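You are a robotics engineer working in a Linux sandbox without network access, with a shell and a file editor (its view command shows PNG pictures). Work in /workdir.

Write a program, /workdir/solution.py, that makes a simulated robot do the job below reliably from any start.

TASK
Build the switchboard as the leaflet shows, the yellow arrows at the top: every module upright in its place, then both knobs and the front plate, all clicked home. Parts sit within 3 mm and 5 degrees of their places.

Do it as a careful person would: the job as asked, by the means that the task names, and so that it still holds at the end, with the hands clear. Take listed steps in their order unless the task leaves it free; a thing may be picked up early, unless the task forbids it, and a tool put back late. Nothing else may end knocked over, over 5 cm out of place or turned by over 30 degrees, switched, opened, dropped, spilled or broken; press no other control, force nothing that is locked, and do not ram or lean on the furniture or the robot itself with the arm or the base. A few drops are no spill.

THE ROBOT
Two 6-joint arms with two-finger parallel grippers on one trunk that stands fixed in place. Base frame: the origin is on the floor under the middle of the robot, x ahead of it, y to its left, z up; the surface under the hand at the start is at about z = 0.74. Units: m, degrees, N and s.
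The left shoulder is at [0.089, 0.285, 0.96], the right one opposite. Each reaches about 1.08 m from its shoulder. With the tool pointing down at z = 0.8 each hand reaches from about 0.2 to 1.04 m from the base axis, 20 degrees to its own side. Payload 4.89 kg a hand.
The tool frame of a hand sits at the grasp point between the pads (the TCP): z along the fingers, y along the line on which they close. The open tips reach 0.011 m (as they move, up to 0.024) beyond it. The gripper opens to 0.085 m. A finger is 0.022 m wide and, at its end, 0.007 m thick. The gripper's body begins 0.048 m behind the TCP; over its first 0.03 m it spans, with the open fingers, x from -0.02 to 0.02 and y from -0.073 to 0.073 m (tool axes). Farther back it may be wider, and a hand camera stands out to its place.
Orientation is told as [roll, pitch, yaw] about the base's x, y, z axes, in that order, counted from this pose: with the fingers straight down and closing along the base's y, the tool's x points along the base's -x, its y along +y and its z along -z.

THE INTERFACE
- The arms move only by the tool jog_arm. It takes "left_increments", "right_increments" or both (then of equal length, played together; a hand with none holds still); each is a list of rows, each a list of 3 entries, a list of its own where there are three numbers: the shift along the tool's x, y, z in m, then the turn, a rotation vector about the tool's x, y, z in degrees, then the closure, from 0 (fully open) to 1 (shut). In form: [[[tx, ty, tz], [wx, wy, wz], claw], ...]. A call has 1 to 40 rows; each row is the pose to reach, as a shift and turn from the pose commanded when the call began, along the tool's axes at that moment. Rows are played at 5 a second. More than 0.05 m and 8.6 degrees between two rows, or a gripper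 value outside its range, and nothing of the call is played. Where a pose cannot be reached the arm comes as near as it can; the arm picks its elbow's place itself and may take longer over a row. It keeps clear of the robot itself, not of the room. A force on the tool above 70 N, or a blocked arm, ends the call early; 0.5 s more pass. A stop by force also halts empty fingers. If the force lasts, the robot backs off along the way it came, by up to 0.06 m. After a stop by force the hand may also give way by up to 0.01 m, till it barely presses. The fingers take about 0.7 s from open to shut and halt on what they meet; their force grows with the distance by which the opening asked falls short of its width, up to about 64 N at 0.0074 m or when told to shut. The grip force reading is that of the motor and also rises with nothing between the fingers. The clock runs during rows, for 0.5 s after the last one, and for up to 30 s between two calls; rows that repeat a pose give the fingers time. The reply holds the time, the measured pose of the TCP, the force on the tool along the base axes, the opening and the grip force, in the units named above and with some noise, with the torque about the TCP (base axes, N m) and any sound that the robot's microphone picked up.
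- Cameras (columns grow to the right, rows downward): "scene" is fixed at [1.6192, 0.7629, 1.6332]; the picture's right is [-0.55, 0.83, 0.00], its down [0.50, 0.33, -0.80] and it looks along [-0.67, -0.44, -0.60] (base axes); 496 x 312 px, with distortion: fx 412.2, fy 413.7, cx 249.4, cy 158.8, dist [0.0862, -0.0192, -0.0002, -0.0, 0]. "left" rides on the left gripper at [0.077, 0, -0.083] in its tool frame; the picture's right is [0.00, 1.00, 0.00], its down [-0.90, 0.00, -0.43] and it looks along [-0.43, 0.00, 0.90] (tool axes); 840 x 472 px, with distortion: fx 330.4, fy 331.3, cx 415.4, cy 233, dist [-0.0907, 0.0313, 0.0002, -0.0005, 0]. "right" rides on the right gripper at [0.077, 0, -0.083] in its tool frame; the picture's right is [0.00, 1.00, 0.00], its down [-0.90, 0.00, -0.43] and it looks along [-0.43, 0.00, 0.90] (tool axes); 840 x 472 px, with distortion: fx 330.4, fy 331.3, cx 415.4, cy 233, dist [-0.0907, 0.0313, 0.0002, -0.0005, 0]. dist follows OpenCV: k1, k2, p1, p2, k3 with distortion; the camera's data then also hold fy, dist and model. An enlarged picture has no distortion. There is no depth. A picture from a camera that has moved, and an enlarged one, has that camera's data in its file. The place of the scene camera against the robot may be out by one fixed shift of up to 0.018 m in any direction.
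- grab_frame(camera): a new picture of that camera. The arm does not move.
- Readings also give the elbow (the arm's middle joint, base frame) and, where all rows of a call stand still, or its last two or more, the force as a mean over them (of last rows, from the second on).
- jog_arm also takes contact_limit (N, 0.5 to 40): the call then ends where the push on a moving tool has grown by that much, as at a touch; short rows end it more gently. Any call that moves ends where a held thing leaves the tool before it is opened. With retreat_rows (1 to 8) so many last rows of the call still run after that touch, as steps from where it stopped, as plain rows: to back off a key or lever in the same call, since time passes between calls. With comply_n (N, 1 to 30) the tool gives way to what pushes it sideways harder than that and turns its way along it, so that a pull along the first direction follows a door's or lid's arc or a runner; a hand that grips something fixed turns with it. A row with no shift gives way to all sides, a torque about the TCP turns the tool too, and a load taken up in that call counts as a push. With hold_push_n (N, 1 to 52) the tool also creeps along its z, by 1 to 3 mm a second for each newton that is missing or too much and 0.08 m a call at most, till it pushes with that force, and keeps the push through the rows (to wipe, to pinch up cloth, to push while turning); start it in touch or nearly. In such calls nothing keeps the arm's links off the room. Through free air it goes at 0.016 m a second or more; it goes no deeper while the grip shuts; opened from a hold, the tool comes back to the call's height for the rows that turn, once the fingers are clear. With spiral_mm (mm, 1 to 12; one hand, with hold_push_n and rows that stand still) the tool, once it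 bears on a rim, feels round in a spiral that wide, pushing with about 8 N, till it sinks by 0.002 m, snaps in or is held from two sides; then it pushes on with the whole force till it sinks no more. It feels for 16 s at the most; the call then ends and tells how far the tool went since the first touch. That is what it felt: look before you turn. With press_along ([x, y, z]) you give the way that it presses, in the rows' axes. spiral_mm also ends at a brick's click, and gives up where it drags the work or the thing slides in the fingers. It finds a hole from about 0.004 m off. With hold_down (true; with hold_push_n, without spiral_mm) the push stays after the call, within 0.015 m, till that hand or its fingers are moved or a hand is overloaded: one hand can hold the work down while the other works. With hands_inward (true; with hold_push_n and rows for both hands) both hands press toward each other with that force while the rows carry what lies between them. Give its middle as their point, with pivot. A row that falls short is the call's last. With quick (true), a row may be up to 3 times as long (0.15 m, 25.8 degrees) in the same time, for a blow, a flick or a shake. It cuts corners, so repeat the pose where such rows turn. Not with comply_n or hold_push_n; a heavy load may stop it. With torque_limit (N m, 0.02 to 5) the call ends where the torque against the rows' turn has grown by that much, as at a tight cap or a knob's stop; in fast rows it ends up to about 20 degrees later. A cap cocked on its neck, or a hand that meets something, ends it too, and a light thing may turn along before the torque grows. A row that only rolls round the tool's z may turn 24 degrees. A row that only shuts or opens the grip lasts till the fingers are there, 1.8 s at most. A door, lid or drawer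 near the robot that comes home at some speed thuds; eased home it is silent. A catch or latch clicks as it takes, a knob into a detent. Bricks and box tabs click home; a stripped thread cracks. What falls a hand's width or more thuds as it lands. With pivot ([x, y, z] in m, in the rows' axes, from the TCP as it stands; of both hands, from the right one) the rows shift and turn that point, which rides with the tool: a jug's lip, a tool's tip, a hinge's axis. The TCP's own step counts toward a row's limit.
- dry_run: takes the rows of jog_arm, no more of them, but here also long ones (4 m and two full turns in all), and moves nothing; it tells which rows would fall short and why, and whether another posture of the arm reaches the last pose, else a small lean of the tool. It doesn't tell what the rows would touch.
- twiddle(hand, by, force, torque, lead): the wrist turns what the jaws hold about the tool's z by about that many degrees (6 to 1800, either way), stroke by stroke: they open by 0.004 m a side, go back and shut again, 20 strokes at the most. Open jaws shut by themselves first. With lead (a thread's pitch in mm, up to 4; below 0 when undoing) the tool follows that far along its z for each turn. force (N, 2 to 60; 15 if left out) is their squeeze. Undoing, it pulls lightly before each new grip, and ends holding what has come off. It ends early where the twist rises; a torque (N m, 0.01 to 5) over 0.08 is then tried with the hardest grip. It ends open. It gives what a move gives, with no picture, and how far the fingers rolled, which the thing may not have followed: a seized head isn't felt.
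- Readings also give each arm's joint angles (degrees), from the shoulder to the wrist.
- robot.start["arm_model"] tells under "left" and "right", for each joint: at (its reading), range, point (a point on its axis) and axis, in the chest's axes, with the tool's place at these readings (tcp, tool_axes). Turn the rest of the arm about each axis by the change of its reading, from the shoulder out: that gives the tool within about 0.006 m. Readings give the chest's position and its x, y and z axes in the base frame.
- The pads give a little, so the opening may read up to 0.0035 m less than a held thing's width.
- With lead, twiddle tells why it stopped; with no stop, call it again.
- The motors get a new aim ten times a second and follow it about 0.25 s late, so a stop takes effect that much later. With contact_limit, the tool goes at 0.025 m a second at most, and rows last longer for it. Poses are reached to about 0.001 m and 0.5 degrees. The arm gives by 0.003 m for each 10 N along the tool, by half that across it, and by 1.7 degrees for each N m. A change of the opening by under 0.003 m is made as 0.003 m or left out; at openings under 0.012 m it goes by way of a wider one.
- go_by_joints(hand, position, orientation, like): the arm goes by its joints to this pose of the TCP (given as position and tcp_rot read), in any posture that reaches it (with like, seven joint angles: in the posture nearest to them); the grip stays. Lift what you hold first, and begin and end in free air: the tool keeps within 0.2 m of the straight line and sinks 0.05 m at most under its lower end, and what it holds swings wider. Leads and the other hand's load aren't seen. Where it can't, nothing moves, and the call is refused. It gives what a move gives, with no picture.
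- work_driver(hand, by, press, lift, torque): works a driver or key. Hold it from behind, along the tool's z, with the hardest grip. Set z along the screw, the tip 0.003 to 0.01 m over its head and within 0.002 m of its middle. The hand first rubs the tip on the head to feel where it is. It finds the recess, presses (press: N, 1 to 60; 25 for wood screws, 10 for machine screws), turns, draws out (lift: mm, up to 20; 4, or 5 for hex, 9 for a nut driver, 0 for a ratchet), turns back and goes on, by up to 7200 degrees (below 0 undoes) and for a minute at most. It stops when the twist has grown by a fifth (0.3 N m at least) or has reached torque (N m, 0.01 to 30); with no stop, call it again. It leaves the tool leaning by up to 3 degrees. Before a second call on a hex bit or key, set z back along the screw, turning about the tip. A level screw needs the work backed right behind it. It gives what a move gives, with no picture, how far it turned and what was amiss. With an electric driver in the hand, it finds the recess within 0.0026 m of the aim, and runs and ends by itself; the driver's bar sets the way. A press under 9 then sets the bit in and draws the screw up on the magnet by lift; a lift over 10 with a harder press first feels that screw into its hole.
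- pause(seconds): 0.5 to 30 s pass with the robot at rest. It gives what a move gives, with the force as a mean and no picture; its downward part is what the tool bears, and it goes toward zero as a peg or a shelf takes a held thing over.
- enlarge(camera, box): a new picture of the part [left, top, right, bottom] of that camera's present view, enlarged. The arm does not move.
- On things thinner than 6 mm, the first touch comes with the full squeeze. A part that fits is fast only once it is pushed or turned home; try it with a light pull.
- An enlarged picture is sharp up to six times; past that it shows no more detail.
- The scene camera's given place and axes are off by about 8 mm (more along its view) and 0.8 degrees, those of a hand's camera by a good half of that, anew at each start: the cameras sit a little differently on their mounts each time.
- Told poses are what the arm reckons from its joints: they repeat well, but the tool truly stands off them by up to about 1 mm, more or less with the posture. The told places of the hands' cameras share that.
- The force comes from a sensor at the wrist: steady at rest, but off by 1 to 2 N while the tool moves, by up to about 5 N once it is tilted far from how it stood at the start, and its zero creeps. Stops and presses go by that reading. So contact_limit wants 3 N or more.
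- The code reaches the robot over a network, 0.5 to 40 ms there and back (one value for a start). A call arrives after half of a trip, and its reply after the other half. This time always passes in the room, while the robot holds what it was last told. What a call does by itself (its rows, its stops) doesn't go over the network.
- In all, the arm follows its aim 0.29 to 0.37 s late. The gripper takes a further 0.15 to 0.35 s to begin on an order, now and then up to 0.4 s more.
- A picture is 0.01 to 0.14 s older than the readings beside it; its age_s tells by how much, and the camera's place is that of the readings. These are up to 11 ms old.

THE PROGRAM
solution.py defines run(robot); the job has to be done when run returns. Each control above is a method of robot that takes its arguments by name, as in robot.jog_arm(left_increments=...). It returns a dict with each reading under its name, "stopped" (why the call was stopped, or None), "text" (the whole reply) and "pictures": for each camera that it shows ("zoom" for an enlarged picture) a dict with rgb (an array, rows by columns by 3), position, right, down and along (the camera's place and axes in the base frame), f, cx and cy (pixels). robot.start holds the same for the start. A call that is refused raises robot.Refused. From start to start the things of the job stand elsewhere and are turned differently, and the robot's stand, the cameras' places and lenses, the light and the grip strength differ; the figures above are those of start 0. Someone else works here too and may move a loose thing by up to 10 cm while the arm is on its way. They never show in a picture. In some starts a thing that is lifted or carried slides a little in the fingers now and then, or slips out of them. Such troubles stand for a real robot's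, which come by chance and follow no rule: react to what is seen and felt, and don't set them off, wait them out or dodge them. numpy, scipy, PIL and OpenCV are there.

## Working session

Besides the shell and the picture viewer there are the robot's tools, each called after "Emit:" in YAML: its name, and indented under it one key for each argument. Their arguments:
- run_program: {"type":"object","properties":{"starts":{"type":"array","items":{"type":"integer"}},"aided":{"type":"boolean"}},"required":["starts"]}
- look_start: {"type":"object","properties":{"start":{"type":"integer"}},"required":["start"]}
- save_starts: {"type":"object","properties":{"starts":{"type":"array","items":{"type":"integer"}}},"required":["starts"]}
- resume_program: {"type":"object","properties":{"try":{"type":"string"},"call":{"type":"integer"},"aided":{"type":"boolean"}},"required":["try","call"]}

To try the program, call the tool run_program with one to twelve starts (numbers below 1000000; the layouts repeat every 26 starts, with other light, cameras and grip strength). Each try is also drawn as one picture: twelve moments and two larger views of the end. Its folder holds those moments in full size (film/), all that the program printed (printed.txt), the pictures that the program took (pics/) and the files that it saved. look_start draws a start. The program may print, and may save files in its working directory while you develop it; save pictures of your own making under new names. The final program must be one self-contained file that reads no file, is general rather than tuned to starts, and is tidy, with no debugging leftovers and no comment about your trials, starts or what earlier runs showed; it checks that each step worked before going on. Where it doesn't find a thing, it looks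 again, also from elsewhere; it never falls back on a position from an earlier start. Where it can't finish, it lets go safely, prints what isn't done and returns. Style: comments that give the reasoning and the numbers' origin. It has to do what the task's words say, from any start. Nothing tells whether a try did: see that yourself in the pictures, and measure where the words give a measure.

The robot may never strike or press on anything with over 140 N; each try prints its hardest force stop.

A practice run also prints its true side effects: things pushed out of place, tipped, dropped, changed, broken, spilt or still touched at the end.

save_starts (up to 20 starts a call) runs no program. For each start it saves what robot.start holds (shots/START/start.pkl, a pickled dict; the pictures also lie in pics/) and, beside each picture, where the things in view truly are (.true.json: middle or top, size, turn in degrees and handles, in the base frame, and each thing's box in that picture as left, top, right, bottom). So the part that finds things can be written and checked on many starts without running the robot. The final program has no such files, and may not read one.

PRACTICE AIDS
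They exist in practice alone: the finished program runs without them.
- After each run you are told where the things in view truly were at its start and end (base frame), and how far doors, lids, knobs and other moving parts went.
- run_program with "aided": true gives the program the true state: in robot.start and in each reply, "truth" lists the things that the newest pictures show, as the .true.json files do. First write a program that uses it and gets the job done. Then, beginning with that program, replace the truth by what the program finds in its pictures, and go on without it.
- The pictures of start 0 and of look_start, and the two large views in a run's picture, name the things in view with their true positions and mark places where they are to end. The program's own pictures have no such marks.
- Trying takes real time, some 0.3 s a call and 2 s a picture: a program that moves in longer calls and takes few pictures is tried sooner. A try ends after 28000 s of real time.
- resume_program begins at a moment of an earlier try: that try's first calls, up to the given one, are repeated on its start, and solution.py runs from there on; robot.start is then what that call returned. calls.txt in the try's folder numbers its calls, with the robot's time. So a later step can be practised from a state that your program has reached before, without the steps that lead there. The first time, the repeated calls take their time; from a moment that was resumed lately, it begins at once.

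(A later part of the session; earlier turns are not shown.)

```bash
cd /workdir && ls && wc -l src/*.py tools/*.py && cat src/p1_base.py src/p2_shapes.py
```

```text
core.py
data
log.txt
pics
runs
shots
solution.py
src
start0
tools
view
   67 src/p1_base.py
  207 src/p2_shapes.py
  195 src/p3_vision.py
  152 src/p4_arm.py
  222 src/p5_world.py
  392 src/p6_job.py
   29 tools/cal1.py
   21 tools/dev.py
   29 tools/devrun.py
   14 tools/e1.py
   39 tools/e2.py
   43 tools/e3.py
    9 tools/e4.py
    8 tools/e5.py
   34 tools/e6.py
    8 tools/e7.py
   62 tools/geo.py
   45 tools/kin.py
   18 tools/leaf.py
   59 tools/lib0.py
   18 tools/m1.py
   40 tools/m2.py
   16 tools/m3.py
   10 tools/sheet.py
    7 tools/shw.py
   14 tools/summ.py
   11 tools/t1.py
   13 tools/t2.py
   17 tools/t3.py
   11 tools/t4.py
   24 tools/t5.py
   21 tools/t6.py
   41 tools/vis.py
 1896 total
from functools import lru_cache
from operator import itemgetter

import cv2
import numpy as np
from scipy.ndimage import gaussian_filter
from scipy.spatial import ConvexHull
from scipy.spatial.transform import Rotation

inv, norm, first = np.linalg.inv, np.linalg.norm, itemgetter(0)
MM = 1e-3
UP = np.array([0.0, 0.0, 1.0])


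class Trouble(Exception):
    """A step did not work; the caller looks again and decides what to do."""


# ---------------------------------------------------------------- geometry

def turn(axis, degrees):
    return Rotation.from_euler(axis, degrees, degrees=True).as_matrix()


def pose(p=(0, 0, 0), R=None):
    T = np.eye(4)
    T[:3, 3] = p
    if R is not None:
        T[:3, :3] = R
    return T


def twist(x):
    """The pose for a shift (m) and a rotation vector (rad)."""
    return pose(x[:3], Rotation.from_rotvec(x[3:]).as_matrix())


def apply(T, points):
    return np.asarray(points) @ T[:3, :3].T + T[:3, 3]


def shifted(T, by):
    return pose(by) @ T


def heading(v):
    return np.degrees(np.arctan2(v[1], v[0]))


def wrap(degrees):
    return (degrees + 180) % 360 - 180


def angle_between(A, B):
    return np.degrees(Rotation.from_matrix(A[:3, :3].T @ B[:3, :3]).magnitude())


DOWN = np.diag([-1.0, 1.0, -1.0])  # the tool's axes at roll = pitch = yaw = 0


def hand_axes(yaw, pitch=0.0):
    """Jaws level. A pitch below 0 lifts the camera's side of the hand."""
    return turn("z", yaw) @ turn("y", pitch) @ DOWN


def hand_yaw(T):
    return wrap(heading(T[:3, 1]) - 90)


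# ---------------------------------------------------------------- shapes
# All sizes are in mm, measured in close pictures of the parts.

def oblong(x0, x1, y0, y1, z):
    return np.array([[x0, y0, z], [x1, y0, z], [x1, y1, z], [x0, y1, z]], float)


def centred(w, h, z, x=0.0, y=0.0):
    return oblong(x - w / 2, x + w / 2, y - h / 2, y + h / 2, z)


def disc(r, z, x=0.0, y=0.0, n=10):
    a = 2 * np.pi * np.arange(n) / n
    r = r * 2 / (1 + np.cos(np.pi / n))  # so that the sides straddle the true circle
    return np.column_stack([x + r * np.cos(a), y + r * np.sin(a), np.full(n, z)])


def block(x0, x1, y0, y1, z0, z1, paint=None):
    return oblong(x0, x1, y0, y1, z0), oblong(x0, x1, y0, y1, z1), paint


def unit_normal(face):
    n = np.cross(face, np.roll(face, -1, 0)).sum(0)
    return n / norm(n)


def within(face, points):
    """Which points, seen along the normal of a convex face, lie inside it."""
    inward = np.cross(unit_normal(face), np.roll(face, -1, 0) - face)
    return (((points[:, None] - face) * inward).sum(2) >= 0).all(1)


def scatter(face, spacing):
    """Points spread over a convex face, and the area that each stands for."""
    n = unit_normal(face)
    u = (face[1] - face[0]) / norm(face[1] - face[0])
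    axes = np.array([u, np.cross(n, u)])
    flat = (face - face[0]) @ axes.T
    low, size = flat.min(0), np.ptp(flat, axis=0)
    counts = np.maximum(1, np.round(size / spacing)).astype(int)
    grid = np.stack(np.meshgrid(*[(np.arange(k) + 0.5) / k for k in counts]), -1).reshape(-1, 2)
    points = face[0] + (low + grid * size) @ axes
    return points[within(face, points)], size.prod() / counts.prod()


class Shape:
    """Convex solids (lower outline, upper outline, paint) and flat marks (outline, paint).

    It keeps points on its skin, to compare colours, and points on its edges, to fit a pose.
    Of a flat thing, given with its outlines, only the top counts.
    """

    def __init__(self, solids, marks=(), spacing=None, outlines=None):
        faces, self.hulls, lines = [], [], []
        planes = np.zeros((len(solids), max(len(s[0]) for s in solids) + 2, 4))
        planes[..., 3] = -1
        for k, (low, high, paint) in enumerate(solids):
            low, high, n = low * MM, high * MM, len(low)
            own = [low[::-1], high] + [np.array([low[i - 1], low[i], high[i], high[i - 1]]) for i in range(n)]
            planes[k, :n + 2] = [[*unit_normal(f), -unit_normal(f) @ f[0]] for f in own]
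            faces += [(f, paint) for f in own]
            self.hulls.append(np.vstack([low, high]))
            lines += [(ring[i - 1], ring[i]) for ring in (low, high) for i in range(n)]
            lines += list(zip(low, high)) if n == 4 else []
        self.planes, self.corners = planes, np.vstack(self.hulls)
        self.low, self.high = self.corners.min(0), self.corners.max(0)
        self.middle = (self.low + self.high) / 2
        if spacing:
            marks = [(outline * MM, paint) for outline, paint in marks]
            rings = [m[0] for m in marks]
            if outlines is not None:
                faces = [(face, paint) for face, paint in faces if unit_normal(face)[2] > 0.9]
                lines, rings = [], rings + [o * MM for o in outlines]
            self.cover(faces, marks, spacing * MM)
            self.trace(lines + [(ring[i - 1], ring[i]) for ring in rings for i in range(len(ring))], spacing * MM)

    def depth(self, points):
        """How far outside the shape each point is (below 0 inside); near corners a little too small."""
        return (points @ self.planes[..., :3].transpose(0, 2, 1) + self.planes[:, None, :, 3]).max(2).min(0)

    def cover(self, faces, marks, spacing):
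        rows = []
        for k, (face, paint) in enumerate(faces + marks):
            is_mark, n = k >= len(faces), unit_normal(face)
            points, area = scatter(face, spacing / 2 if is_mark else spacing)
            keep = self.depth(points + 0.2 * MM * n) > 0
            for mark, _ in [] if is_mark else marks:
                keep &= ~(within(mark, points) & (abs((points - mark[0]) @ unit_normal(mark)) < MM))
            rows += [(p, n, area, PAINTS[paint], is_mark) for p in points[keep]]
        self.skin, self.normals, self.areas, self.paints, self.marked = map(np.array, zip(*rows))
        self.order = np.argsort(np.arange(len(rows)) * 0.618034 % 1)  # any first few are evenly spread

    def trace(self, lines, spacing):
        rows = {}
        for a, b in lines:
            n = max(1, round(norm(b - a) / spacing))
            for t in (np.arange(n) + 0.5) / n:
                rows[tuple(np.round(a + t * (b - a), 6))] = (b - a) / norm(b - a)
        self.rim, self.rim_along = np.array(list(rows)), np.array(list(rows.values()))

    def resting(self, down):
        """The turn that lays the shape on the side toward `down`, and how high its middle then is."""
        hull = ConvexHull(self.corners - self.middle).equations
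        *normal, offset = hull[np.argmax(hull[:, :3] @ down / -hull[:, 3])]
        return Rotation.align_vectors([-UP], [normal])[0].as_matrix(), -offset

    def hides(self, points, eye):
        """Which points lie behind the shape for an eye; all in the shape's own frame."""
        normals, offsets = self.planes[..., :3], self.planes[..., 3]
        at_point = points @ normals.transpose(0, 2, 1) + offsets[:, None] + 0.05 * MM
        at_eye = (normals @ eye + offsets)[:, None] + 0.05 * MM
        cross = at_point / np.where(at_point == at_eye, 1e-12, at_point - at_eye)
        enter = np.where(at_point > 0, np.where(at_eye > 0, 2, cross), 0).max(2)
        leave = np.where((at_point <= 0) & (at_eye > 0), cross, 1).min(2)
        return (enter < leave).any(0)


# Colours of faces that look up, in a picture scaled so that the bench's wood has the colour WOOD.
WOOD = np.array([165.0, 136.0, 92.0])
PAINTS = {"white": (222, 222, 214), "grey": (135, 138, 142), "dark": (64, 65, 68), "black": (55, 55, 55),
          "yellow": (220, 182, 48), "red": (175, 52, 50), "blue": (62, 95, 165), "green": (80, 180, 80),
          "steel": (175, 178, 182), "box": (88, 91, 95), "label": (235, 205, 80), "brown": (112, 86, 72),
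          "paper": (205, 202, 192), "print": (72, 52, 40)}

PITCH, ROW_PITCH = 22.5, 66.0  # of the box's slots along a row, and of its rows
LENGTH, NECK, FACE = 44.6, 22.0, 32.0  # a module's length; heights of its head's underside and face
BOX_TOP, KNOB_HEIGHT, SHAFT_TOP, PLATE_THICK = 46.0, 16.0, 44.0, 8.0


def module_shape(units, paint, extra=(), marks=()):
    """A head on one or two dark bodies with tapered feet. It stands on z = 0, its top end toward +y."""
    solids = []
    for x in (np.arange(units) - (units - 1) / 2) * PITCH:
        solids += [(centred(14.2, 35.8, 0, x), centred(18.6, 40.2, 4.5, x), "dark"),
                   (centred(18.6, 40.2, 4.5, x), centred(18.6, 40.2, NECK, x), "dark")]
    width = units * PITCH - 0.6
    solids.append((centred(width, LENGTH, NECK), centred(width, LENGTH, FACE), paint))
    return Shape(solids + list(extra), marks, spacing=2.2)


def switch_shape(paint, mark):
    top = centred(18.2, 38.2, FACE + 0.9)
    top[:2, 2] = FACE + 3.0  # the rocker stands out farther at the lower end
    flag = centred(10, 4, FACE + 1.5, y=13.5)
    return module_shape(1, paint, [(centred(18.2, 38.2, FACE), top, paint)], [(flag, mark)])


def dial_shape(paint, mark, dots):
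    marks = [(disc(1.65, FACE, 18 * np.cos(a), 18 * np.sin(a), 6), mark)
             for a in np.radians(np.linspace(-30, 210, dots))]
    marks.append((np.array([[-9, -19.5, FACE], [9, -19.5, FACE], [9, -15, FACE]]), mark))
    return module_shape(2, paint, [(disc(3, FACE, n=8), disc(2.8, SHAFT_TOP, n=8), "steel")], marks)


def knob_shape(radius, paint):
    ring = lambda r, z: disc(r, z, n=20)
    bevel = KNOB_HEIGHT - 1.5
    return Shape([(ring(radius - 0.3, 0), ring(radius, bevel), paint),
                  (ring(radius, bevel), ring(radius - 1.5, KNOB_HEIGHT), paint)], spacing=2.2)


def frame_shape(size, window, z0, z1, paint, marks=()):
    """A slab with three windows, one for each row."""
    (w, h), (a, b) = np.array(size) / 2, np.array(window) / 2
    ys = [-h, -ROW_PITCH - b, -ROW_PITCH + b, -b, b, ROW_PITCH - b, ROW_PITCH + b, h]
    solids = [block(-a, a, y0, y1, z0, z1, paint) for y0, y1 in zip(ys[::2], ys[1::2])]
    solids += [block(-w, -a, -h, h, z0, z1, paint), block(a, w, -h, h, z0, z1, paint)]
    outlines = [centred(*size, z1)] + [centred(*window, z1, y=k * ROW_PITCH) for k in (-1, 0, 1)]
    return Shape(solids, marks, spacing=5, outlines=outlines)


def leaflet_shape():
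    """The board in its own plane, with the dark pictures of the finished switchboard."""
    quad = lambda *corners: np.pad(np.array(corners, float), [(0, 0), (0, 1)])
    marks = [(oblong(107, 194, 12, 115, 0), "print"), (quad((5, 43), (77, 30), (96, 102), (23, 115)), "print"),
             (quad((-92, 37), (-27, 25), (-9, 91), (-75, 102)), "print"),
             (quad((-195, 155), (-125, 143), (-107, 222), (-177, 234)), "box")]
    shape = Shape([block(-210, 210, 0, 300, -4, 0, "paper")], marks, spacing=12, outlines=[])
    outline = oblong(-210, 210, 0, 300, 0) * MM
    shape.trace([(outline[i - 1], outline[i]) for i in range(4)], 8 * MM)
    return shape


SHAPES = {
    "light switch": switch_shape("white", "red"),
    "two-way switch": switch_shape("grey", "red"),
    "bell push": switch_shape("yellow", "black"),
    "power switch": switch_shape("red", "white"),
    "charger": module_shape(1, "black", marks=[(centred(7.4, 12.2, FACE, y=y), "steel") for y in (-6.8, 9.8)]
                            + [(disc(1.9, FACE, y=-17.5, n=6), "green")]),
    "five-pin insert": module_shape(2, "white", marks=[
        (disc(r, FACE, x, y, 8), "black")
        for r, x, y in [(4.4, 0, 12.3), (2.4, -10.3, 0), (2.4, 10.3, 0), (3.2, -9.6, -10), (3.2, 9.6, -10)]]),
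    "fan regulator": dial_shape("blue", "white", 5),
    "dimmer": dial_shape("grey", "black", 11),
    "white knob": knob_shape(14, "white"),
    "black knob": knob_shape(12, "black"),
}
BOX = frame_shape((171.8, 207.8), (132.1, 41.1), 0, BOX_TOP, "box", [(centred(60, 13, BOX_TOP, y=95.5), "label")])
PLATE = frame_shape((191.6, 227.8), (136.9, 46.9), 0, PLATE_THICK, "brown")
LEAFLET = leaflet_shape()
LEAFLET_REST = pose([0, 0, 4 * MM], turn("x", 60))  # it leans back on its stand

BATTENS = 23.0  # the height of the battens on which the plate waits
PLATE_REST = pose([0, 0, BATTENS * MM])
```

```bash
cd /workdir && cat src/p3_vision.py src/p4_arm.py
```

```text
# ---------------------------------------------------------------- vision

def tones(rgb):
    """Brightness and two hues on a log scale; the 20 keeps the grain of dark pixels small."""
    r, g, b = np.moveaxis(np.log(np.asarray(rgb, np.float32) + 20), -1, 0)
    return np.stack([(r + g + b) / 3, r - g, g - b], -1)


def wood_colour(rgb):
    """The median colour of the light, orange pixels, or None where there are few."""
    pixels = cv2.resize(rgb, None, fx=0.2, fy=0.2, interpolation=cv2.INTER_AREA).reshape(-1, 3).astype(float)
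    light, red, yellow = tones(pixels).T
    wood = (red > 0.04) & (red < 0.36) & (yellow > 0.17) & (yellow < 0.6) & (light > 4.45)
    if wood.mean() < 0.04:
        return None
    wood &= light > np.percentile(light[wood], 30)
    return np.median(pixels[wood], 0)


class View:
    """An enlarged (so undistorted) picture, its camera, and what of the hand is in the way."""

    def __init__(self, picture, mount, wood, tool, gap):
        u, _, v = np.linalg.svd(np.column_stack([picture[k] for k in ("right", "down", "along")]))
        self.told = pose(picture["position"], u @ v)
        self.camera = self.told @ mount
        self.f, self.centre = picture["f"], np.array([picture["cx"], picture["cy"]])
        self.rgb, self.tool, self.hand = picture["rgb"], tool, [(hand_shape(gap), tool)]
        self.size = np.array(self.rgb.shape[1::-1])
        own = wood_colour(self.rgb)
        self.wood = wood if own is None else own
        rgb = cv2.GaussianBlur(self.rgb.astype(np.float32), (0, 0), 0.8) * (WOOD / self.wood).astype(np.float32)
        self.roots = 16 * np.sqrt(rgb + 4)  # so that edges between dark faces count too
        self.tones = tones(rgb)
        light, red, yellow = np.moveaxis(self.tones - tones(WOOD), -1, 0)
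        # Shadows make the wood much darker, but hardly change its hue.
        self.woodiness = np.exp(-0.5 * ((light / np.where(light > 0, 0.16, 0.42)) ** 2
                                        + (red / 0.055) ** 2 + (yellow / 0.075) ** 2))
        self.ground = np.log(STRAY + self.woodiness).astype(np.float32)

    @property
    def eye(self):
        return self.camera[:3, 3]

    def project(self, points, camera=None):
        camera = self.camera if camera is None else camera
        q = (points - camera[:3, 3]) @ camera[:3, :3]
        return q[..., :2] / np.maximum(q[..., 2:], 0.01) * self.f + self.centre

    def pixels(self):
        return np.dstack(np.meshgrid(*map(np.arange, self.size)))

    def on_plane(self, pixels, z):
        flat = (np.asarray(pixels, float) - self.centre) / self.f
        rays = np.concatenate([flat, np.ones_like(flat[..., :1])], -1) @ self.camera[:3, :3].T
        return self.eye + rays * (z - self.eye[2]) / np.minimum(rays[..., 2:], -0.05)

    def framed(self, points, border=2):
        uv = self.project(points)
        return ((uv > border) & (uv < self.size - 1 - border)).all(-1)

    def clear(self, points, others=()):
        """Which points are in the picture and not behind the hand or the given (shape, pose) pairs."""
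        seen = self.framed(points)
        for shape, T in self.hand + list(others):
            if seen.any():
                back = inv(T)
                seen[seen] = ~shape.hides(apply(back, points[seen]), apply(back, self.eye))
        return seen

    def outline(self, things, grow=0):
        """The pixels that (shape, pose) pairs cover, grown by so many pixels."""
        mask = np.zeros(self.size[::-1], np.uint8)
        for shape, T in things:
            for hull in shape.hulls:
                points = apply(T, hull)
                if ((points - self.eye) @ self.camera[:3, 2]).max() > 0.02:
                    cv2.fillConvexPoly(mask, cv2.convexHull(self.project(points).round().astype(np.int32)), 1)
        return cv2.dilate(mask, np.ones((2 * grow + 1,) * 2, np.uint8)) > 0

    def edges(self, points, along, reach):
        """Looks across each edge, `reach` pixels either way: the pixel found, the way across, a weight."""
        uv = self.project(points)
        tangent = self.project(points + 0.1 * MM * along) - uv
        tangent /= norm(tangent, axis=1, keepdims=True) + 1e-12
        across = tangent[:, ::-1] * [1, -1]
        steps = np.arange(-reach - 1, reach + 2)
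        grid = (uv[:, None, None] + steps[:, None, None] * across[:, None, None]
                + np.array([-2, 0, 2])[:, None] * tangent[:, None, None]).astype(np.float32).reshape(len(uv), -1, 2)
        profile = cv2.remap(self.roots, grid[..., 0], grid[..., 1], cv2.INTER_LINEAR,
                            borderMode=cv2.BORDER_REPLICATE).reshape(len(uv), len(steps), 3, 3).mean(2)
        slope = norm(profile[:, 2:] - profile[:, :-2], axis=2) / 2
        before, here, after, steps = slope[:, :-2], slope[:, 1:-1], slope[:, 2:], steps[2:-2]
        merit = (here >= before) * (here >= after) * np.minimum(here, 15) * np.exp(-(steps / reach) ** 2)
        best = (np.arange(len(uv)), merit.argmax(1))
        bend = np.minimum(before[best] - 2 * here[best] + after[best], -1e-6)
        offset = steps[best[1]] + np.clip(0.5 * (before[best] - after[best]) / bend, -0.5, 0.5)
        weight = (merit[best] > 0) * (here[best] > 2) * np.minimum(here[best] / 8, 1)
        return uv + offset[:, None] * across, across, weight


STRAY = 0.012  # the likelihood of a colour that is neither wood nor the expected paint
TONE_SPREAD = np.array([0.15, 0.06, 0.07])  # how far a paint's tones vary with the light
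SIDE_LIGHT = np.array([0.58, 0.54, 0.48])  # upright faces are dimmer, and lit warmly by the bench


def commonness(views):
    """For each picture, the log of how usual each pixel's colour is in all of them: the floor counts too."""
    cells = [np.clip((view.tones - [3, -1, -1]) / TONE_SPREAD * 2, 0, 63).astype(int) @ [4096, 64, 1] for view in views]
    shares = np.bincount(np.ravel(cells), minlength=64 ** 3) / np.size(cells)
    density = gaussian_filter(shares.reshape(64, 64, 64), 2).ravel() * (8 * np.pi) ** 1.5  # a kernel of height 1
    return [np.log(STRAY + density[c]).astype(np.float32) for c in cells]


def colour_evidence(view, at, paints, up, ground):
    """The log odds that pixels show these paints, on faces that look up so far, and not the ground."""
    expected = tones(paints * (SIDE_LIGHT + (1 - SIDE_LIGHT) * up))
    spread = ((1 + 0.6 * (1 - up)) * TONE_SPREAD + 0.2 * abs(expected) * [0, 1, 1]).astype(np.float32)
    match = np.log(0.5) - 0.5 * (((view.tones[at] - expected) / spread) ** 2).sum(-1)
    # A wrong colour counts against it only so far, and most where the bench shows through.
    return np.maximum(match - ground[at], np.log(0.15 * STRAY) - view.ground[at])


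def likeness(shape, T, view, others=(), shifts=None, count=None):
    """How much better the shape at T explains the colours than the bare bench does.

    Returns the evidence summed over the seen skin, and that skin's area (both in mm^2);
    with shifts, one sum for each shift of T, taken from `count` points.
    """
    eye = apply(inv(T), view.eye)
    rays = eye - shape.skin
    facing = (rays * shape.normals).sum(1) / norm(rays, axis=1)
    pick = shape.order[facing[shape.order] > 0.05]
    every, pick = len(pick) / max(1, len(pick[:count])), pick[:count]
    pick = pick[~shape.hides(shape.skin[pick], eye)]
    if shifts is None:
        pick = pick[view.clear(apply(T, shape.skin[pick]), others)]
    weights = shape.areas[pick] * facing[pick] * every / MM ** 2 * np.where(shape.marked[pick], 2, 1)
    uv = view.project(apply(T, shape.skin[pick])[None] + (0 if shifts is None else shifts[:, None])).round().astype(int)
    at = np.clip(uv[..., 1], 0, view.size[1] - 1), np.clip(uv[..., 0], 0, view.size[0] - 1)
    up = np.clip(shape.normals[pick] @ T[2, :3], -0.5, 1)[:, None]
    evidence = colour_evidence(view, at, shape.paints[pick], up, view.ground) * ((uv >= 0) & (uv < view.size)).all(-1)
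    return (evidence[0] if shifts is None else evidence) @ weights, weights.sum()


def seen_edges(shape, T, view, others, reach):
    """Edge points in the shape's frame, with what View.edges finds for them."""
    points = apply(T, shape.rim)
    seen = view.clear(points, [(shape, T)] + list(others))
    if not seen.any():
        return shape.rim[seen], np.zeros((0, 2)), np.zeros((0, 2)), np.zeros(0)
    pixels = int(np.clip(reach * view.f / norm(points[seen].mean(0) - view.eye), 3, 60))
    return (shape.rim[seen], *view.edges(points[seen], shape.rim_along[seen] @ T[:3, :3].T, pixels))


FLAT = np.array([1, 1, 0, 0, 0, 1.0])  # a thing that rests on a known height: x, y and turn are free
MOUNT_PLAY = np.array([5 * MM] * 3 + [0.01] * 3)  # the task's figure for how a hand's camera sits


def fit(shape, T, views, others=(), free=FLAT, reaches=(4, 2.5, 1.5, 0.8, 0.6), axes=np.eye(3), mount=np.zeros(6)):
    """Moves the shape's edges onto the pictures' edges.

    `free` says how far (m, rad) the pose may stray along and about `axes`, `mount` the same for the
    camera on the hand (the views are then corrected), `reaches` (mm) how far edges are sought in
    each round. Returns the pose and the share of edge points that then agree.
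    """
    frame, cameras = pose(apply(T, shape.middle), axes), [view.camera for view in views]
    local, spread = inv(frame) @ T, np.concatenate([free, mount])
    placed = lambda x: frame @ twist(x[:6]) @ local
    x, loose, share = np.zeros(12), np.flatnonzero(spread), 0.0
    for reach in reaches:
        found = [seen_edges(shape, placed(x), view, others, reach * MM) for view in views]
        weights = np.concatenate([f[3] for f in found])
        if (weights > 0).sum() < 12:
            return placed(x), 0.0
        scale = np.concatenate([norm(apply(placed(x), f[0]) - view.eye, axis=1) / view.f for f, view in zip(found, views)])

        def misses(x):
            now, error = placed(x), twist(x[6:])
            return scale * np.concatenate([((view.project(apply(now, points), camera @ error) - pixels) * across).sum(1)
                                           for view, camera, (points, pixels, across, _) in zip(views, cameras, found)])

        for _ in range(3):
            miss = misses(x)
            slopes = np.column_stack([(misses(x + 1e-5 * np.eye(12)[k]) - miss) / 1e-5 for k in loose])
            # Neighbouring points err alike, so each counts as if it were only good to 1 mm.
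            w = weights / (1 + (miss / np.maximum(0.25 * reach * MM, 0.5 * scale)) ** 2) / MM ** 2
            prior = 1 / spread[loose] ** 2
            x[loose] -= np.linalg.solve(slopes.T * w @ slopes + np.diag(prior), slopes.T * w @ miss + prior * x[loose])
        share = np.mean((weights > 0) & (abs(misses(x)) < np.maximum(0.5 * MM, 1.2 * scale)))
        for view, camera in zip(views, cameras):
            view.camera = camera @ twist(x[6:])
    return placed(x), share


# ---------------------------------------------------------------- the arm

OPEN = 85 * MM


def tip_reach(gap):
    """How far the fingertips stand beyond the TCP: they swing on a 57 mm link."""
    return 24 * MM - (57 * MM - np.sqrt((57 * MM) ** 2 - (gap / 2 - 6 * MM) ** 2))


def closure(gap):
    return float(np.clip(1 - gap / OPEN, 0, 1))


def finger_blocks(gap):
    """The fingers and their links as blocks in the tool's frame (mm), measured in side views."""
    tip, y = tip_reach(gap) / MM, gap / 2 / MM
    blocks = []
    for side in (1, -1):
        for half, inner, outer, front, back in [(11, y, y + 7, tip, tip - 38), (11, y + 7, y + 13.5, tip - 6, tip - 38),
                                                (19, y - 4, y + 32, tip - 37, -48)]:
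            blocks.append(block(-half, half, *sorted([side * inner, side * outer]), back, front))
    return blocks


def hand_shape(gap):
    """What of the hand its own camera sees."""
    return Shape(finger_blocks(gap) + [block(-20, 20, -75, 75, -70, -47)])


def lattice(solid, spacing):
    """Points on the outside of a block, its corners among them."""
    low, high = solid[0].min(0), solid[1].max(0)
    axes = [np.linspace(a, b, int((b - a) / spacing) + 2) for a, b in zip(low, high)]
    grid = np.stack(np.meshgrid(*axes), -1).reshape(-1, 3)
    return grid[((grid == low) | (grid == high)).any(1)] * MM


@lru_cache(maxsize=None)
def hand_points(gap_mm):
    """The whole hand: fingers, knuckles, body, the camera and the block opposite to it."""
    rest = [block(-20, 20, -75, 75, -98, -47), block(-38, 38, -38, 38, -200, -98),
            block(38, 97, -20, 20, -110, -80), block(-55, -32, -18, 18, -118, -79)]
    fingers = [lattice(b, 5 if b[1][0, 0] > -15 else 10) for b in finger_blocks(gap_mm * MM)]
    return np.vstack(fingers + [lattice(b, 16) for b in rest])


class Reach:
    """Closed-form joint angles of the left arm, with its lengths from the arm model."""
    LOW = np.array([-120, -60, 12, 35, 22, -170])
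    HIGH = np.array([120, 100, 152, 230, 150, 170])

    def __init__(self, start):
        model = start["arm_model"]["left"]
        axes, origin = np.array(start["chest axes"]), np.array(start["chest position"])
        base, shoulder, _, elbow, wrist1, wrist2, _ = np.array(model["point"]) @ axes + origin
        tcp = np.array(model["tcp"]) @ axes + origin
        across, along = np.array(model["axis"])[[1, 5]] @ axes
        down = np.array(model["tool_axes"])[2] @ axes
        self.base = base
        self.upper = norm(np.cross(elbow - shoulder, across))
        self.fore = norm(np.cross(wrist1 - elbow, across))
        self.side = (wrist2 - base) @ across
        self.wrist = (tcp - wrist2) @ along
        self.hand = (tcp - wrist2) @ down

    def solve(self, T):
        """The joint angles and points along the wrist and forearm, or None."""
        x, z = T[:3, 0], T[:3, 2]
        wrist3 = T[:3, 3] - self.hand * z
        w = wrist3 - self.base
        if norm(w[:2]) < 0.15:
            return None
        phi = np.arctan2(w[1], w[0]) - np.arcsin(self.side / norm(w[:2]))
        out, across = np.array([np.cos(phi), np.sin(phi), 0]), np.array([-np.sin(phi), np.cos(phi), 0])
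        lean = np.arctan2(z @ out, z[2]) % (2 * np.pi) - np.pi / 2
        link = np.sin(lean) * out + np.cos(lean) * UP
        w = w - self.wrist * link
        r, h = w @ out, w[2]
        bend = (r * r + h * h - self.upper ** 2 - self.fore ** 2) / (2 * self.upper * self.fore)
        if abs(bend) > 1:
            return None
        elbow = np.arccos(bend)
        shoulder = np.arctan2(r, h) - np.arctan2(self.fore * np.sin(elbow), self.upper + self.fore * bend)
        q = np.degrees([-phi, shoulder, elbow, shoulder + elbow + np.pi / 2 - lean,
                        np.arccos(-z @ across), np.arctan2(np.cross(link, x) @ z, -link @ x)])
        wrist2 = wrist3 - self.wrist * link
        wrist1 = wrist2 - self.side * across
        forearm = self.base + self.upper * (np.sin(shoulder) * out + np.cos(shoulder) * UP) - wrist1
        return q, np.array([wrist3, wrist2, wrist1, wrist1 + 0.25 * forearm, wrist1 + 0.5 * forearm])

    def margin(self, T):
        """Degrees left to the nearest joint limit; below 0 where the pose is out of reach."""
        found = self.solve(T)
        return -1 if found is None else min((found[0] - self.LOW).min(), (self.HIGH - found[0]).min())


class Arm:
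    def __init__(self, robot, side):
        self.robot, self.side = robot, side
        self.reach = Reach(robot.start) if side == "left" else None
        self.read(robot.start)
        self.aim, self.opening = self.pose.copy(), OPEN

    def read(self, reply):
        get = lambda name: np.array(reply[f"{self.side}_{name}"])
        self.reply = reply
        self.pose = pose(get("position"), turn("xyz", get("tcp_rot")) @ DOWN)
        self.force, self.joints = get("contact_force"), np.delete(get("joint angles"), 2)
        self.gap, self.squeeze = float(get("finger_gap")), float(get("grip_force"))

    def play(self, poses, opening=None, **options):
        """Plays poses as rows. Returns why the call was stopped, or None."""
        if opening is not None:
            self.opening = opening
        while poses:
            batch, poses = poses[:40], poses[40:]
            steps = [inv(self.aim) @ T for T in batch]
            rows = [[S[:3, 3].tolist(), Rotation.from_matrix(S[:3, :3]).as_rotvec(degrees=True).tolist(),
                     closure(self.opening)] for S in steps]
            self.read(self.robot.jog_arm(**{f"{self.side}_increments": rows}, **options))
            self.aim = batch[-1]
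            stopped = self.reply["stopped"]
            if stopped or options or not poses:
                self.aim = self.pose.copy()
            if stopped:
                return stopped
        return None

    def line(self, A, B, step=0.04, spin=None):
        """Poses from A to B, at most `step` and 8 degrees apart."""
        a, b = hand_yaw(A), hand_yaw(B)
        if spin is None:
            spin = wrap(b - a)
        lean_a, lean_b = turn("z", -a) @ A[:3, :3], turn("z", -b) @ B[:3, :3]
        lean = Rotation.from_matrix(lean_b @ lean_a.T).as_rotvec()
        way = B[:3, 3] - A[:3, 3]
        n = int(max(norm(way) / step, np.hypot(spin, np.degrees(norm(lean))) / 7.5)) + 1
        return [pose(A[:3, 3] + t * way,
                     turn("z", a + t * spin) @ Rotation.from_rotvec(t * lean).as_matrix() @ lean_a)
                for t in np.arange(1, n + 1) / n]

    def spin_between(self, A, B):
        """The turn about the vertical from A to B that keeps the last joint within its range."""
        qa, qb = self.reach.solve(A)[0], self.reach.solve(B)[0]
        rough = (qb[5] - qb[0]) - (qa[5] - qa[0])
        return rough + wrap(hand_yaw(B) - hand_yaw(A) - rough)

    def move(self, T, opening=None, step=0.04, rest=1, **options):
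        return self.play(self.line(self.aim, T, step) + [T] * rest, opening, **options)
```

```bash
cd /workdir && cat src/p5_world.py
```

```text
# ---------------------------------------------------------------- what is where

X, Y, Z = np.eye(3)
CELL = 4 * MM
LEFT_SHOULDER = np.array([0.089, 0.285])
GRID = np.stack(np.meshgrid(np.arange(0.1, 1.45, CELL), np.arange(-0.45, 0.85, CELL), indexing="ij"), -1)
# Rooms that the hand keeps out of: the plate with its battens, the leaflet with its stand.
BOX_ROOM = Shape([block(-86, 86, -104, 104, 0, BOX_TOP)])
PLATE_ROOM = Shape([block(-96, 96, -114, 114, 0, BATTENS + PLATE_THICK)])
LEAFLET_ROOM = Shape([(oblong(-212, 212, -3, 190, -4), oblong(-212, 212, 150, 190, 266), None)])


def round_kernel(radius):
    return cv2.getStructuringElement(cv2.MORPH_ELLIPSE, (2 * max(1, int(radius)) + 1,) * 2)


def from_above(view, picture, z):
    """The picture's values on the cells of GRID, as if all that it shows lay at the height z."""
    corners = np.float32([[0, 0], [1, 0], [1, 1], [0, 1]] * view.size)
    cells = (view.on_plane(corners, z)[:, :2] - GRID[0, 0]) / CELL
    warp = cv2.getPerspectiveTransform(corners, np.float32(cells[:, ::-1]))
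    return cv2.warpPerspective(np.float32(picture), warp, GRID.shape[1::-1])


def spin_about(T, point, degrees, axis=UP):
    return pose(point, Rotation.from_rotvec(np.radians(degrees) * axis).as_matrix()) @ pose(-point) @ T


class Part:
    def __init__(self, kind, T):
        self.kind, self.shape, self.T = kind, SHAPES[kind], T
        self.match = self.share = 0.0  # colour evidence for each mm^2, and the share of its edges that were seen

    @property
    def middle(self):
        return apply(self.T, self.shape.middle)

    @property
    def upright(self):
        return self.T[2, 2] > 0.97

    @property
    def round(self):
        return self.kind.endswith("knob")


RESTS = {(kind, side): shape.resting(down) for kind, shape in SHAPES.items()
         for side, down in {"foot": -Z, "side": X, "end": Y, "face": Z + 0.3 * Y}.items()}
ALL_RESTS = [rest for rest in RESTS if not (rest[0].endswith("knob") and rest[1] in ("end", "face"))]
USUAL_RESTS = [(kind, side) for kind, side in RESTS if side == "foot" or side == "side" and SHAPES[kind].high[0] < 11.5 * MM]


def rested(kind, side, yaw, place):
    """The pose of a part that lies on that side, with its middle over `place` (which has the ground's height)."""
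    R, height = RESTS[kind, side]
    return pose(place + height * UP, turn("z", yaw) @ R) @ pose(-SHAPES[kind].middle)


def judge(part, view, others, reaches):
    """Fits a resting part to the picture. Returns the evidence for it, and notes how well it matches."""
    free = FLAT * [1, 1, 1, 1, 1, not (part.round and part.upright)]
    part.T, part.share = fit(part.shape, part.T, [view], others, free, reaches)
    evidence, area = likeness(part.shape, part.T, view, others)
    part.match = evidence / max(area, 150)
    return evidence + 2.0 * area * (part.share - 0.65)


def face_right(part, view, others):
    """Of the turns that leave a module's outline the same, keeps the one that its marks bear out."""
    step = 180 if part.shape.high[0] < 15 * MM else 90
    turns = [part.T @ pose(R=turn("z", a)) for a in range(0, 360, step)]
    part.T = max(turns, key=lambda T: likeness(part.shape, T, view, others)[0])


def recognise(view, places, others, rests):
    """The part and pose that best explain the picture, with its middle over one of the places; or None."""
    start, tries = places.mean(0), []
    for kind, side in rests:
        span = 360 if side != "foot" else 1 if kind.endswith("knob") else 180
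        found = []
        for yaw in range(0, span, 15):
            T = rested(kind, side, yaw, start)
            evidence, _ = likeness(SHAPES[kind], T, view, shifts=places - start, count=110)
            found.append((evidence.max(), kind, side, shifted(T, places[evidence.argmax()] - start)))
        tries += sorted(found, key=first, reverse=True)[:3]
    tries.sort(key=first, reverse=True)
    best, best_evidence = None, 0
    for evidence, kind, side, T in tries[:12]:
        if evidence > 0.45 * tries[0][0] > 0:
            part = Part(kind, T)
            judge(part, view, others, (5, 4, 2.5))
            if not part.round:
                face_right(part, view, others)
            evidence = judge(part, view, others, (2, 1.2, 0.8)) * (1 if (kind, side) in USUAL_RESTS else 0.8)
            if evidence > best_evidence and part.match > 0.9 and part.share > 0.3:
                best, best_evidence = part, evidence
    return best


class World:
    def __init__(self):
        self.bench = 0.74  # the task's figure, until the fingers have felt it
        self.top = np.zeros(GRID.shape[:2], bool)  # the cells of GRID that are bench
        self.box = self.plate = self.leaflet = None
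        self.loose, self.fitted = [], []  # a fitted part's pose is in the box's frame

    def fixed_things(self):
        things = [(shape, T) for shape, T in [(PLATE_ROOM, self.plate), (LEAFLET_ROOM, self.leaflet)] if T is not None]
        if self.box is not None:
            things += [(BOX, self.box)] + [(part.shape, self.box @ part.T) for part in self.fitted]
        return things

    def things(self, without=None):
        return self.fixed_things() + [(part.shape, part.T) for part in self.loose if part is not without]

    def on_bench(self, points, top=None):
        cells = np.round((points[..., :2] - GRID[0, 0]) / CELL).astype(int)
        cells = np.clip(cells, 0, np.array(GRID.shape[:2]) - 1)
        return (self.top if top is None else top)[cells[..., 0], cells[..., 1]]

    def map_bench(self, views):
        """The bench is where wood is seen, with the gaps that things on it leave closed."""
        wood = sum(from_above(view, (view.woodiness > 0.25) & ~view.outline(view.hand, 4), self.bench) for view in views)
        wood = cv2.morphologyEx((wood > 0.5).astype(np.uint8), cv2.MORPH_OPEN, round_kernel(2))
        _, labels, stats, _ = cv2.connectedComponentsWithStats(cv2.dilate(wood, round_kernel(3)))
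        wood &= labels == 1 + np.argmax(stats[1:, cv2.CC_STAT_AREA])
        wood = cv2.morphologyEx(np.pad(wood, 40), cv2.MORPH_CLOSE, round_kernel(0.14 / CELL))[40:-40, 40:-40]
        self.top = cv2.erode(wood, round_kernel(2)) > 0

    def search(self, shape, rest, views):
        """Finds a large flat thing anywhere on the bench, by its colours first and then by its edges.

        `rest` is its pose over the point of the bench that it stands on; that point's pose is returned.
        """
        known = self.fixed_things()
        grounds = [np.where(view.outline(known), 0, ground) for view, ground in zip(views, commonness(views))]
        if shape is BOX:  # it is as grey as the floor, so over the bench all that isn't wood speaks for it
            grounds = [np.where(self.on_bench(view.on_plane(view.pixels(), self.bench)), view.ground, ground)
                       for view, ground in zip(views, grounds)]
        pick, pad = shape.order[:400], int(0.3 / CELL)

        @lru_cache(maxsize=None)
        def pictures(paint):
            return [colour_evidence(view, ..., np.array(paint), rest[2, 2], ground) * ~view.outline(view.hand, 4)
                    for view, ground in zip(views, grounds)]

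        @lru_cache(maxsize=None)
        def layer(paint, height):
            return np.pad(sum(from_above(view, picture, self.bench + height)
                              for view, picture in zip(views, pictures(paint))), pad)

        points = apply(rest, shape.skin[pick])
        layers = [layer(tuple(paint), round(z / CELL) * CELL) for paint, z in zip(shape.paints[pick], points[:, 2])]
        weights = shape.areas[pick] * np.where(shape.marked[pick], 2, 1) / MM ** 2
        near = cv2.dilate(self.top.astype(np.uint8), round_kernel(0.04 / CELL))
        tries = []
        for yaw in range(0, 360, 3):
            evidence = np.zeros(near.shape, np.float32)
            for (i, j, _), weight, values in zip((points @ turn("z", yaw).T / CELL).round().astype(int) + pad, weights, layers):
                cv2.scaleAdd(values[i:i + near.shape[0], j:j + near.shape[1]], weight, evidence, evidence)
            _, best, _, (j, i) = cv2.minMaxLoc(evidence, near)
            tries.append((best, pose([*GRID[i, j], self.bench], turn("z", yaw))))
        evidence, T = max(tries, key=first)
        self.dbg = [round(evidence), round(max(e for e, S in tries if abs(wrap(2*(heading(S[:, 0]) - heading(T[:, 0])))) > 30)), round(max(e for e, S in tries if abs(wrap((heading(S[:, 0]) - heading(T[:, 0])))) > 30))]
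        T, share = fit(shape, T @ rest, views, reaches=(8, 5, 3))
        self.dbg.append(round(share,2))
        return T @ inv(rest) if evidence > 0 and share > 0.15 else None

    def blobs(self, view):
        """Patches on the bench, wholly in view, that are neither wood nor a known thing; as places under them."""
        ground = view.on_plane(view.pixels(), self.bench + 15 * MM)
        per_mm = view.f * MM / norm(view.on_plane(view.size / 2, self.bench) - view.eye)
        known = view.outline(self.things() + [(BOX_ROOM, self.box)] + view.hand, int(4 * per_mm))
        strange = (view.woodiness < 0.01) & self.on_bench(ground) & ~known
        strange &= norm(ground[..., :2] - LEFT_SHOULDER, axis=2) < 1.15  # nothing farther off can be picked up
        strange = cv2.morphologyEx(strange.astype(np.uint8), cv2.MORPH_OPEN, round_kernel(2.5 * per_mm))
        strange = cv2.morphologyEx(strange, cv2.MORPH_CLOSE, round_kernel(3 * per_mm))
        count, labels = cv2.connectedComponents(strange)
        cut = np.concatenate([labels[0], labels[-1], labels[:, 0], labels[:, -1]])
        for k in np.setdiff1d(np.arange(1, count), cut):
            cells = np.unique(np.round(ground[labels == k][::3, :2] / CELL), axis=0)
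            if 15 <= len(cells) < 1500:  # the smallest part covers 28 cells
                yield np.column_stack([cells * CELL, np.full(len(cells), self.bench)])

    def in_plain_view(self, part, view, others):
        points = apply(part.T, part.shape.skin[part.shape.order[:60]])
        return view.framed(points, 3).all() and view.clear(points, others).mean() > 0.7

    def admit(self, part, view):
        """Adds a part that was seen well and that takes up no other thing's room."""
        others = self.things()
        if part and self.in_plain_view(part, view, others) and all(
                shape.depth(apply(inv(T), part.middle[None]))[0] > 6 * MM for shape, T in others + [(BOX_ROOM, self.box)]):
            self.loose.append(part)
            return True
        return False

    def observe(self, view):
        """Brings the list of loose parts up to date with a picture."""
        for part in list(self.loose):
            others = self.things(without=part)
            if self.in_plain_view(part, view, others):
                judge(part, view, others, (4, 3, 2, 1.2, 0.8))
                if part.match < 0.6:
                    self.loose.remove(part)
        tried, more = [], True
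        while more:  # parts that touch in the picture make one patch; they are found one after the other
            more = False
            for places in self.blobs(view):
                if not any(np.array_equal(places, t) for t in tried):
                    tried.append(places)
                    more |= any(self.admit(recognise(view, places, self.things(), rests), view)
                                for rests in (USUAL_RESTS, ALL_RESTS))

    def confirm(self, part, view):
        """Makes out afresh, in a close picture, what lies where the part is thought to be. Returns it or None."""
        self.loose.remove(part)
        places = np.pad(GRID[:5, :5].reshape(-1, 2) - GRID[2, 2], [(0, 0), (0, 1)]) + [*part.middle[:2], self.bench]
        found = recognise(view, places, self.things(), ALL_RESTS)
        return found if self.admit(found, view) else None
```

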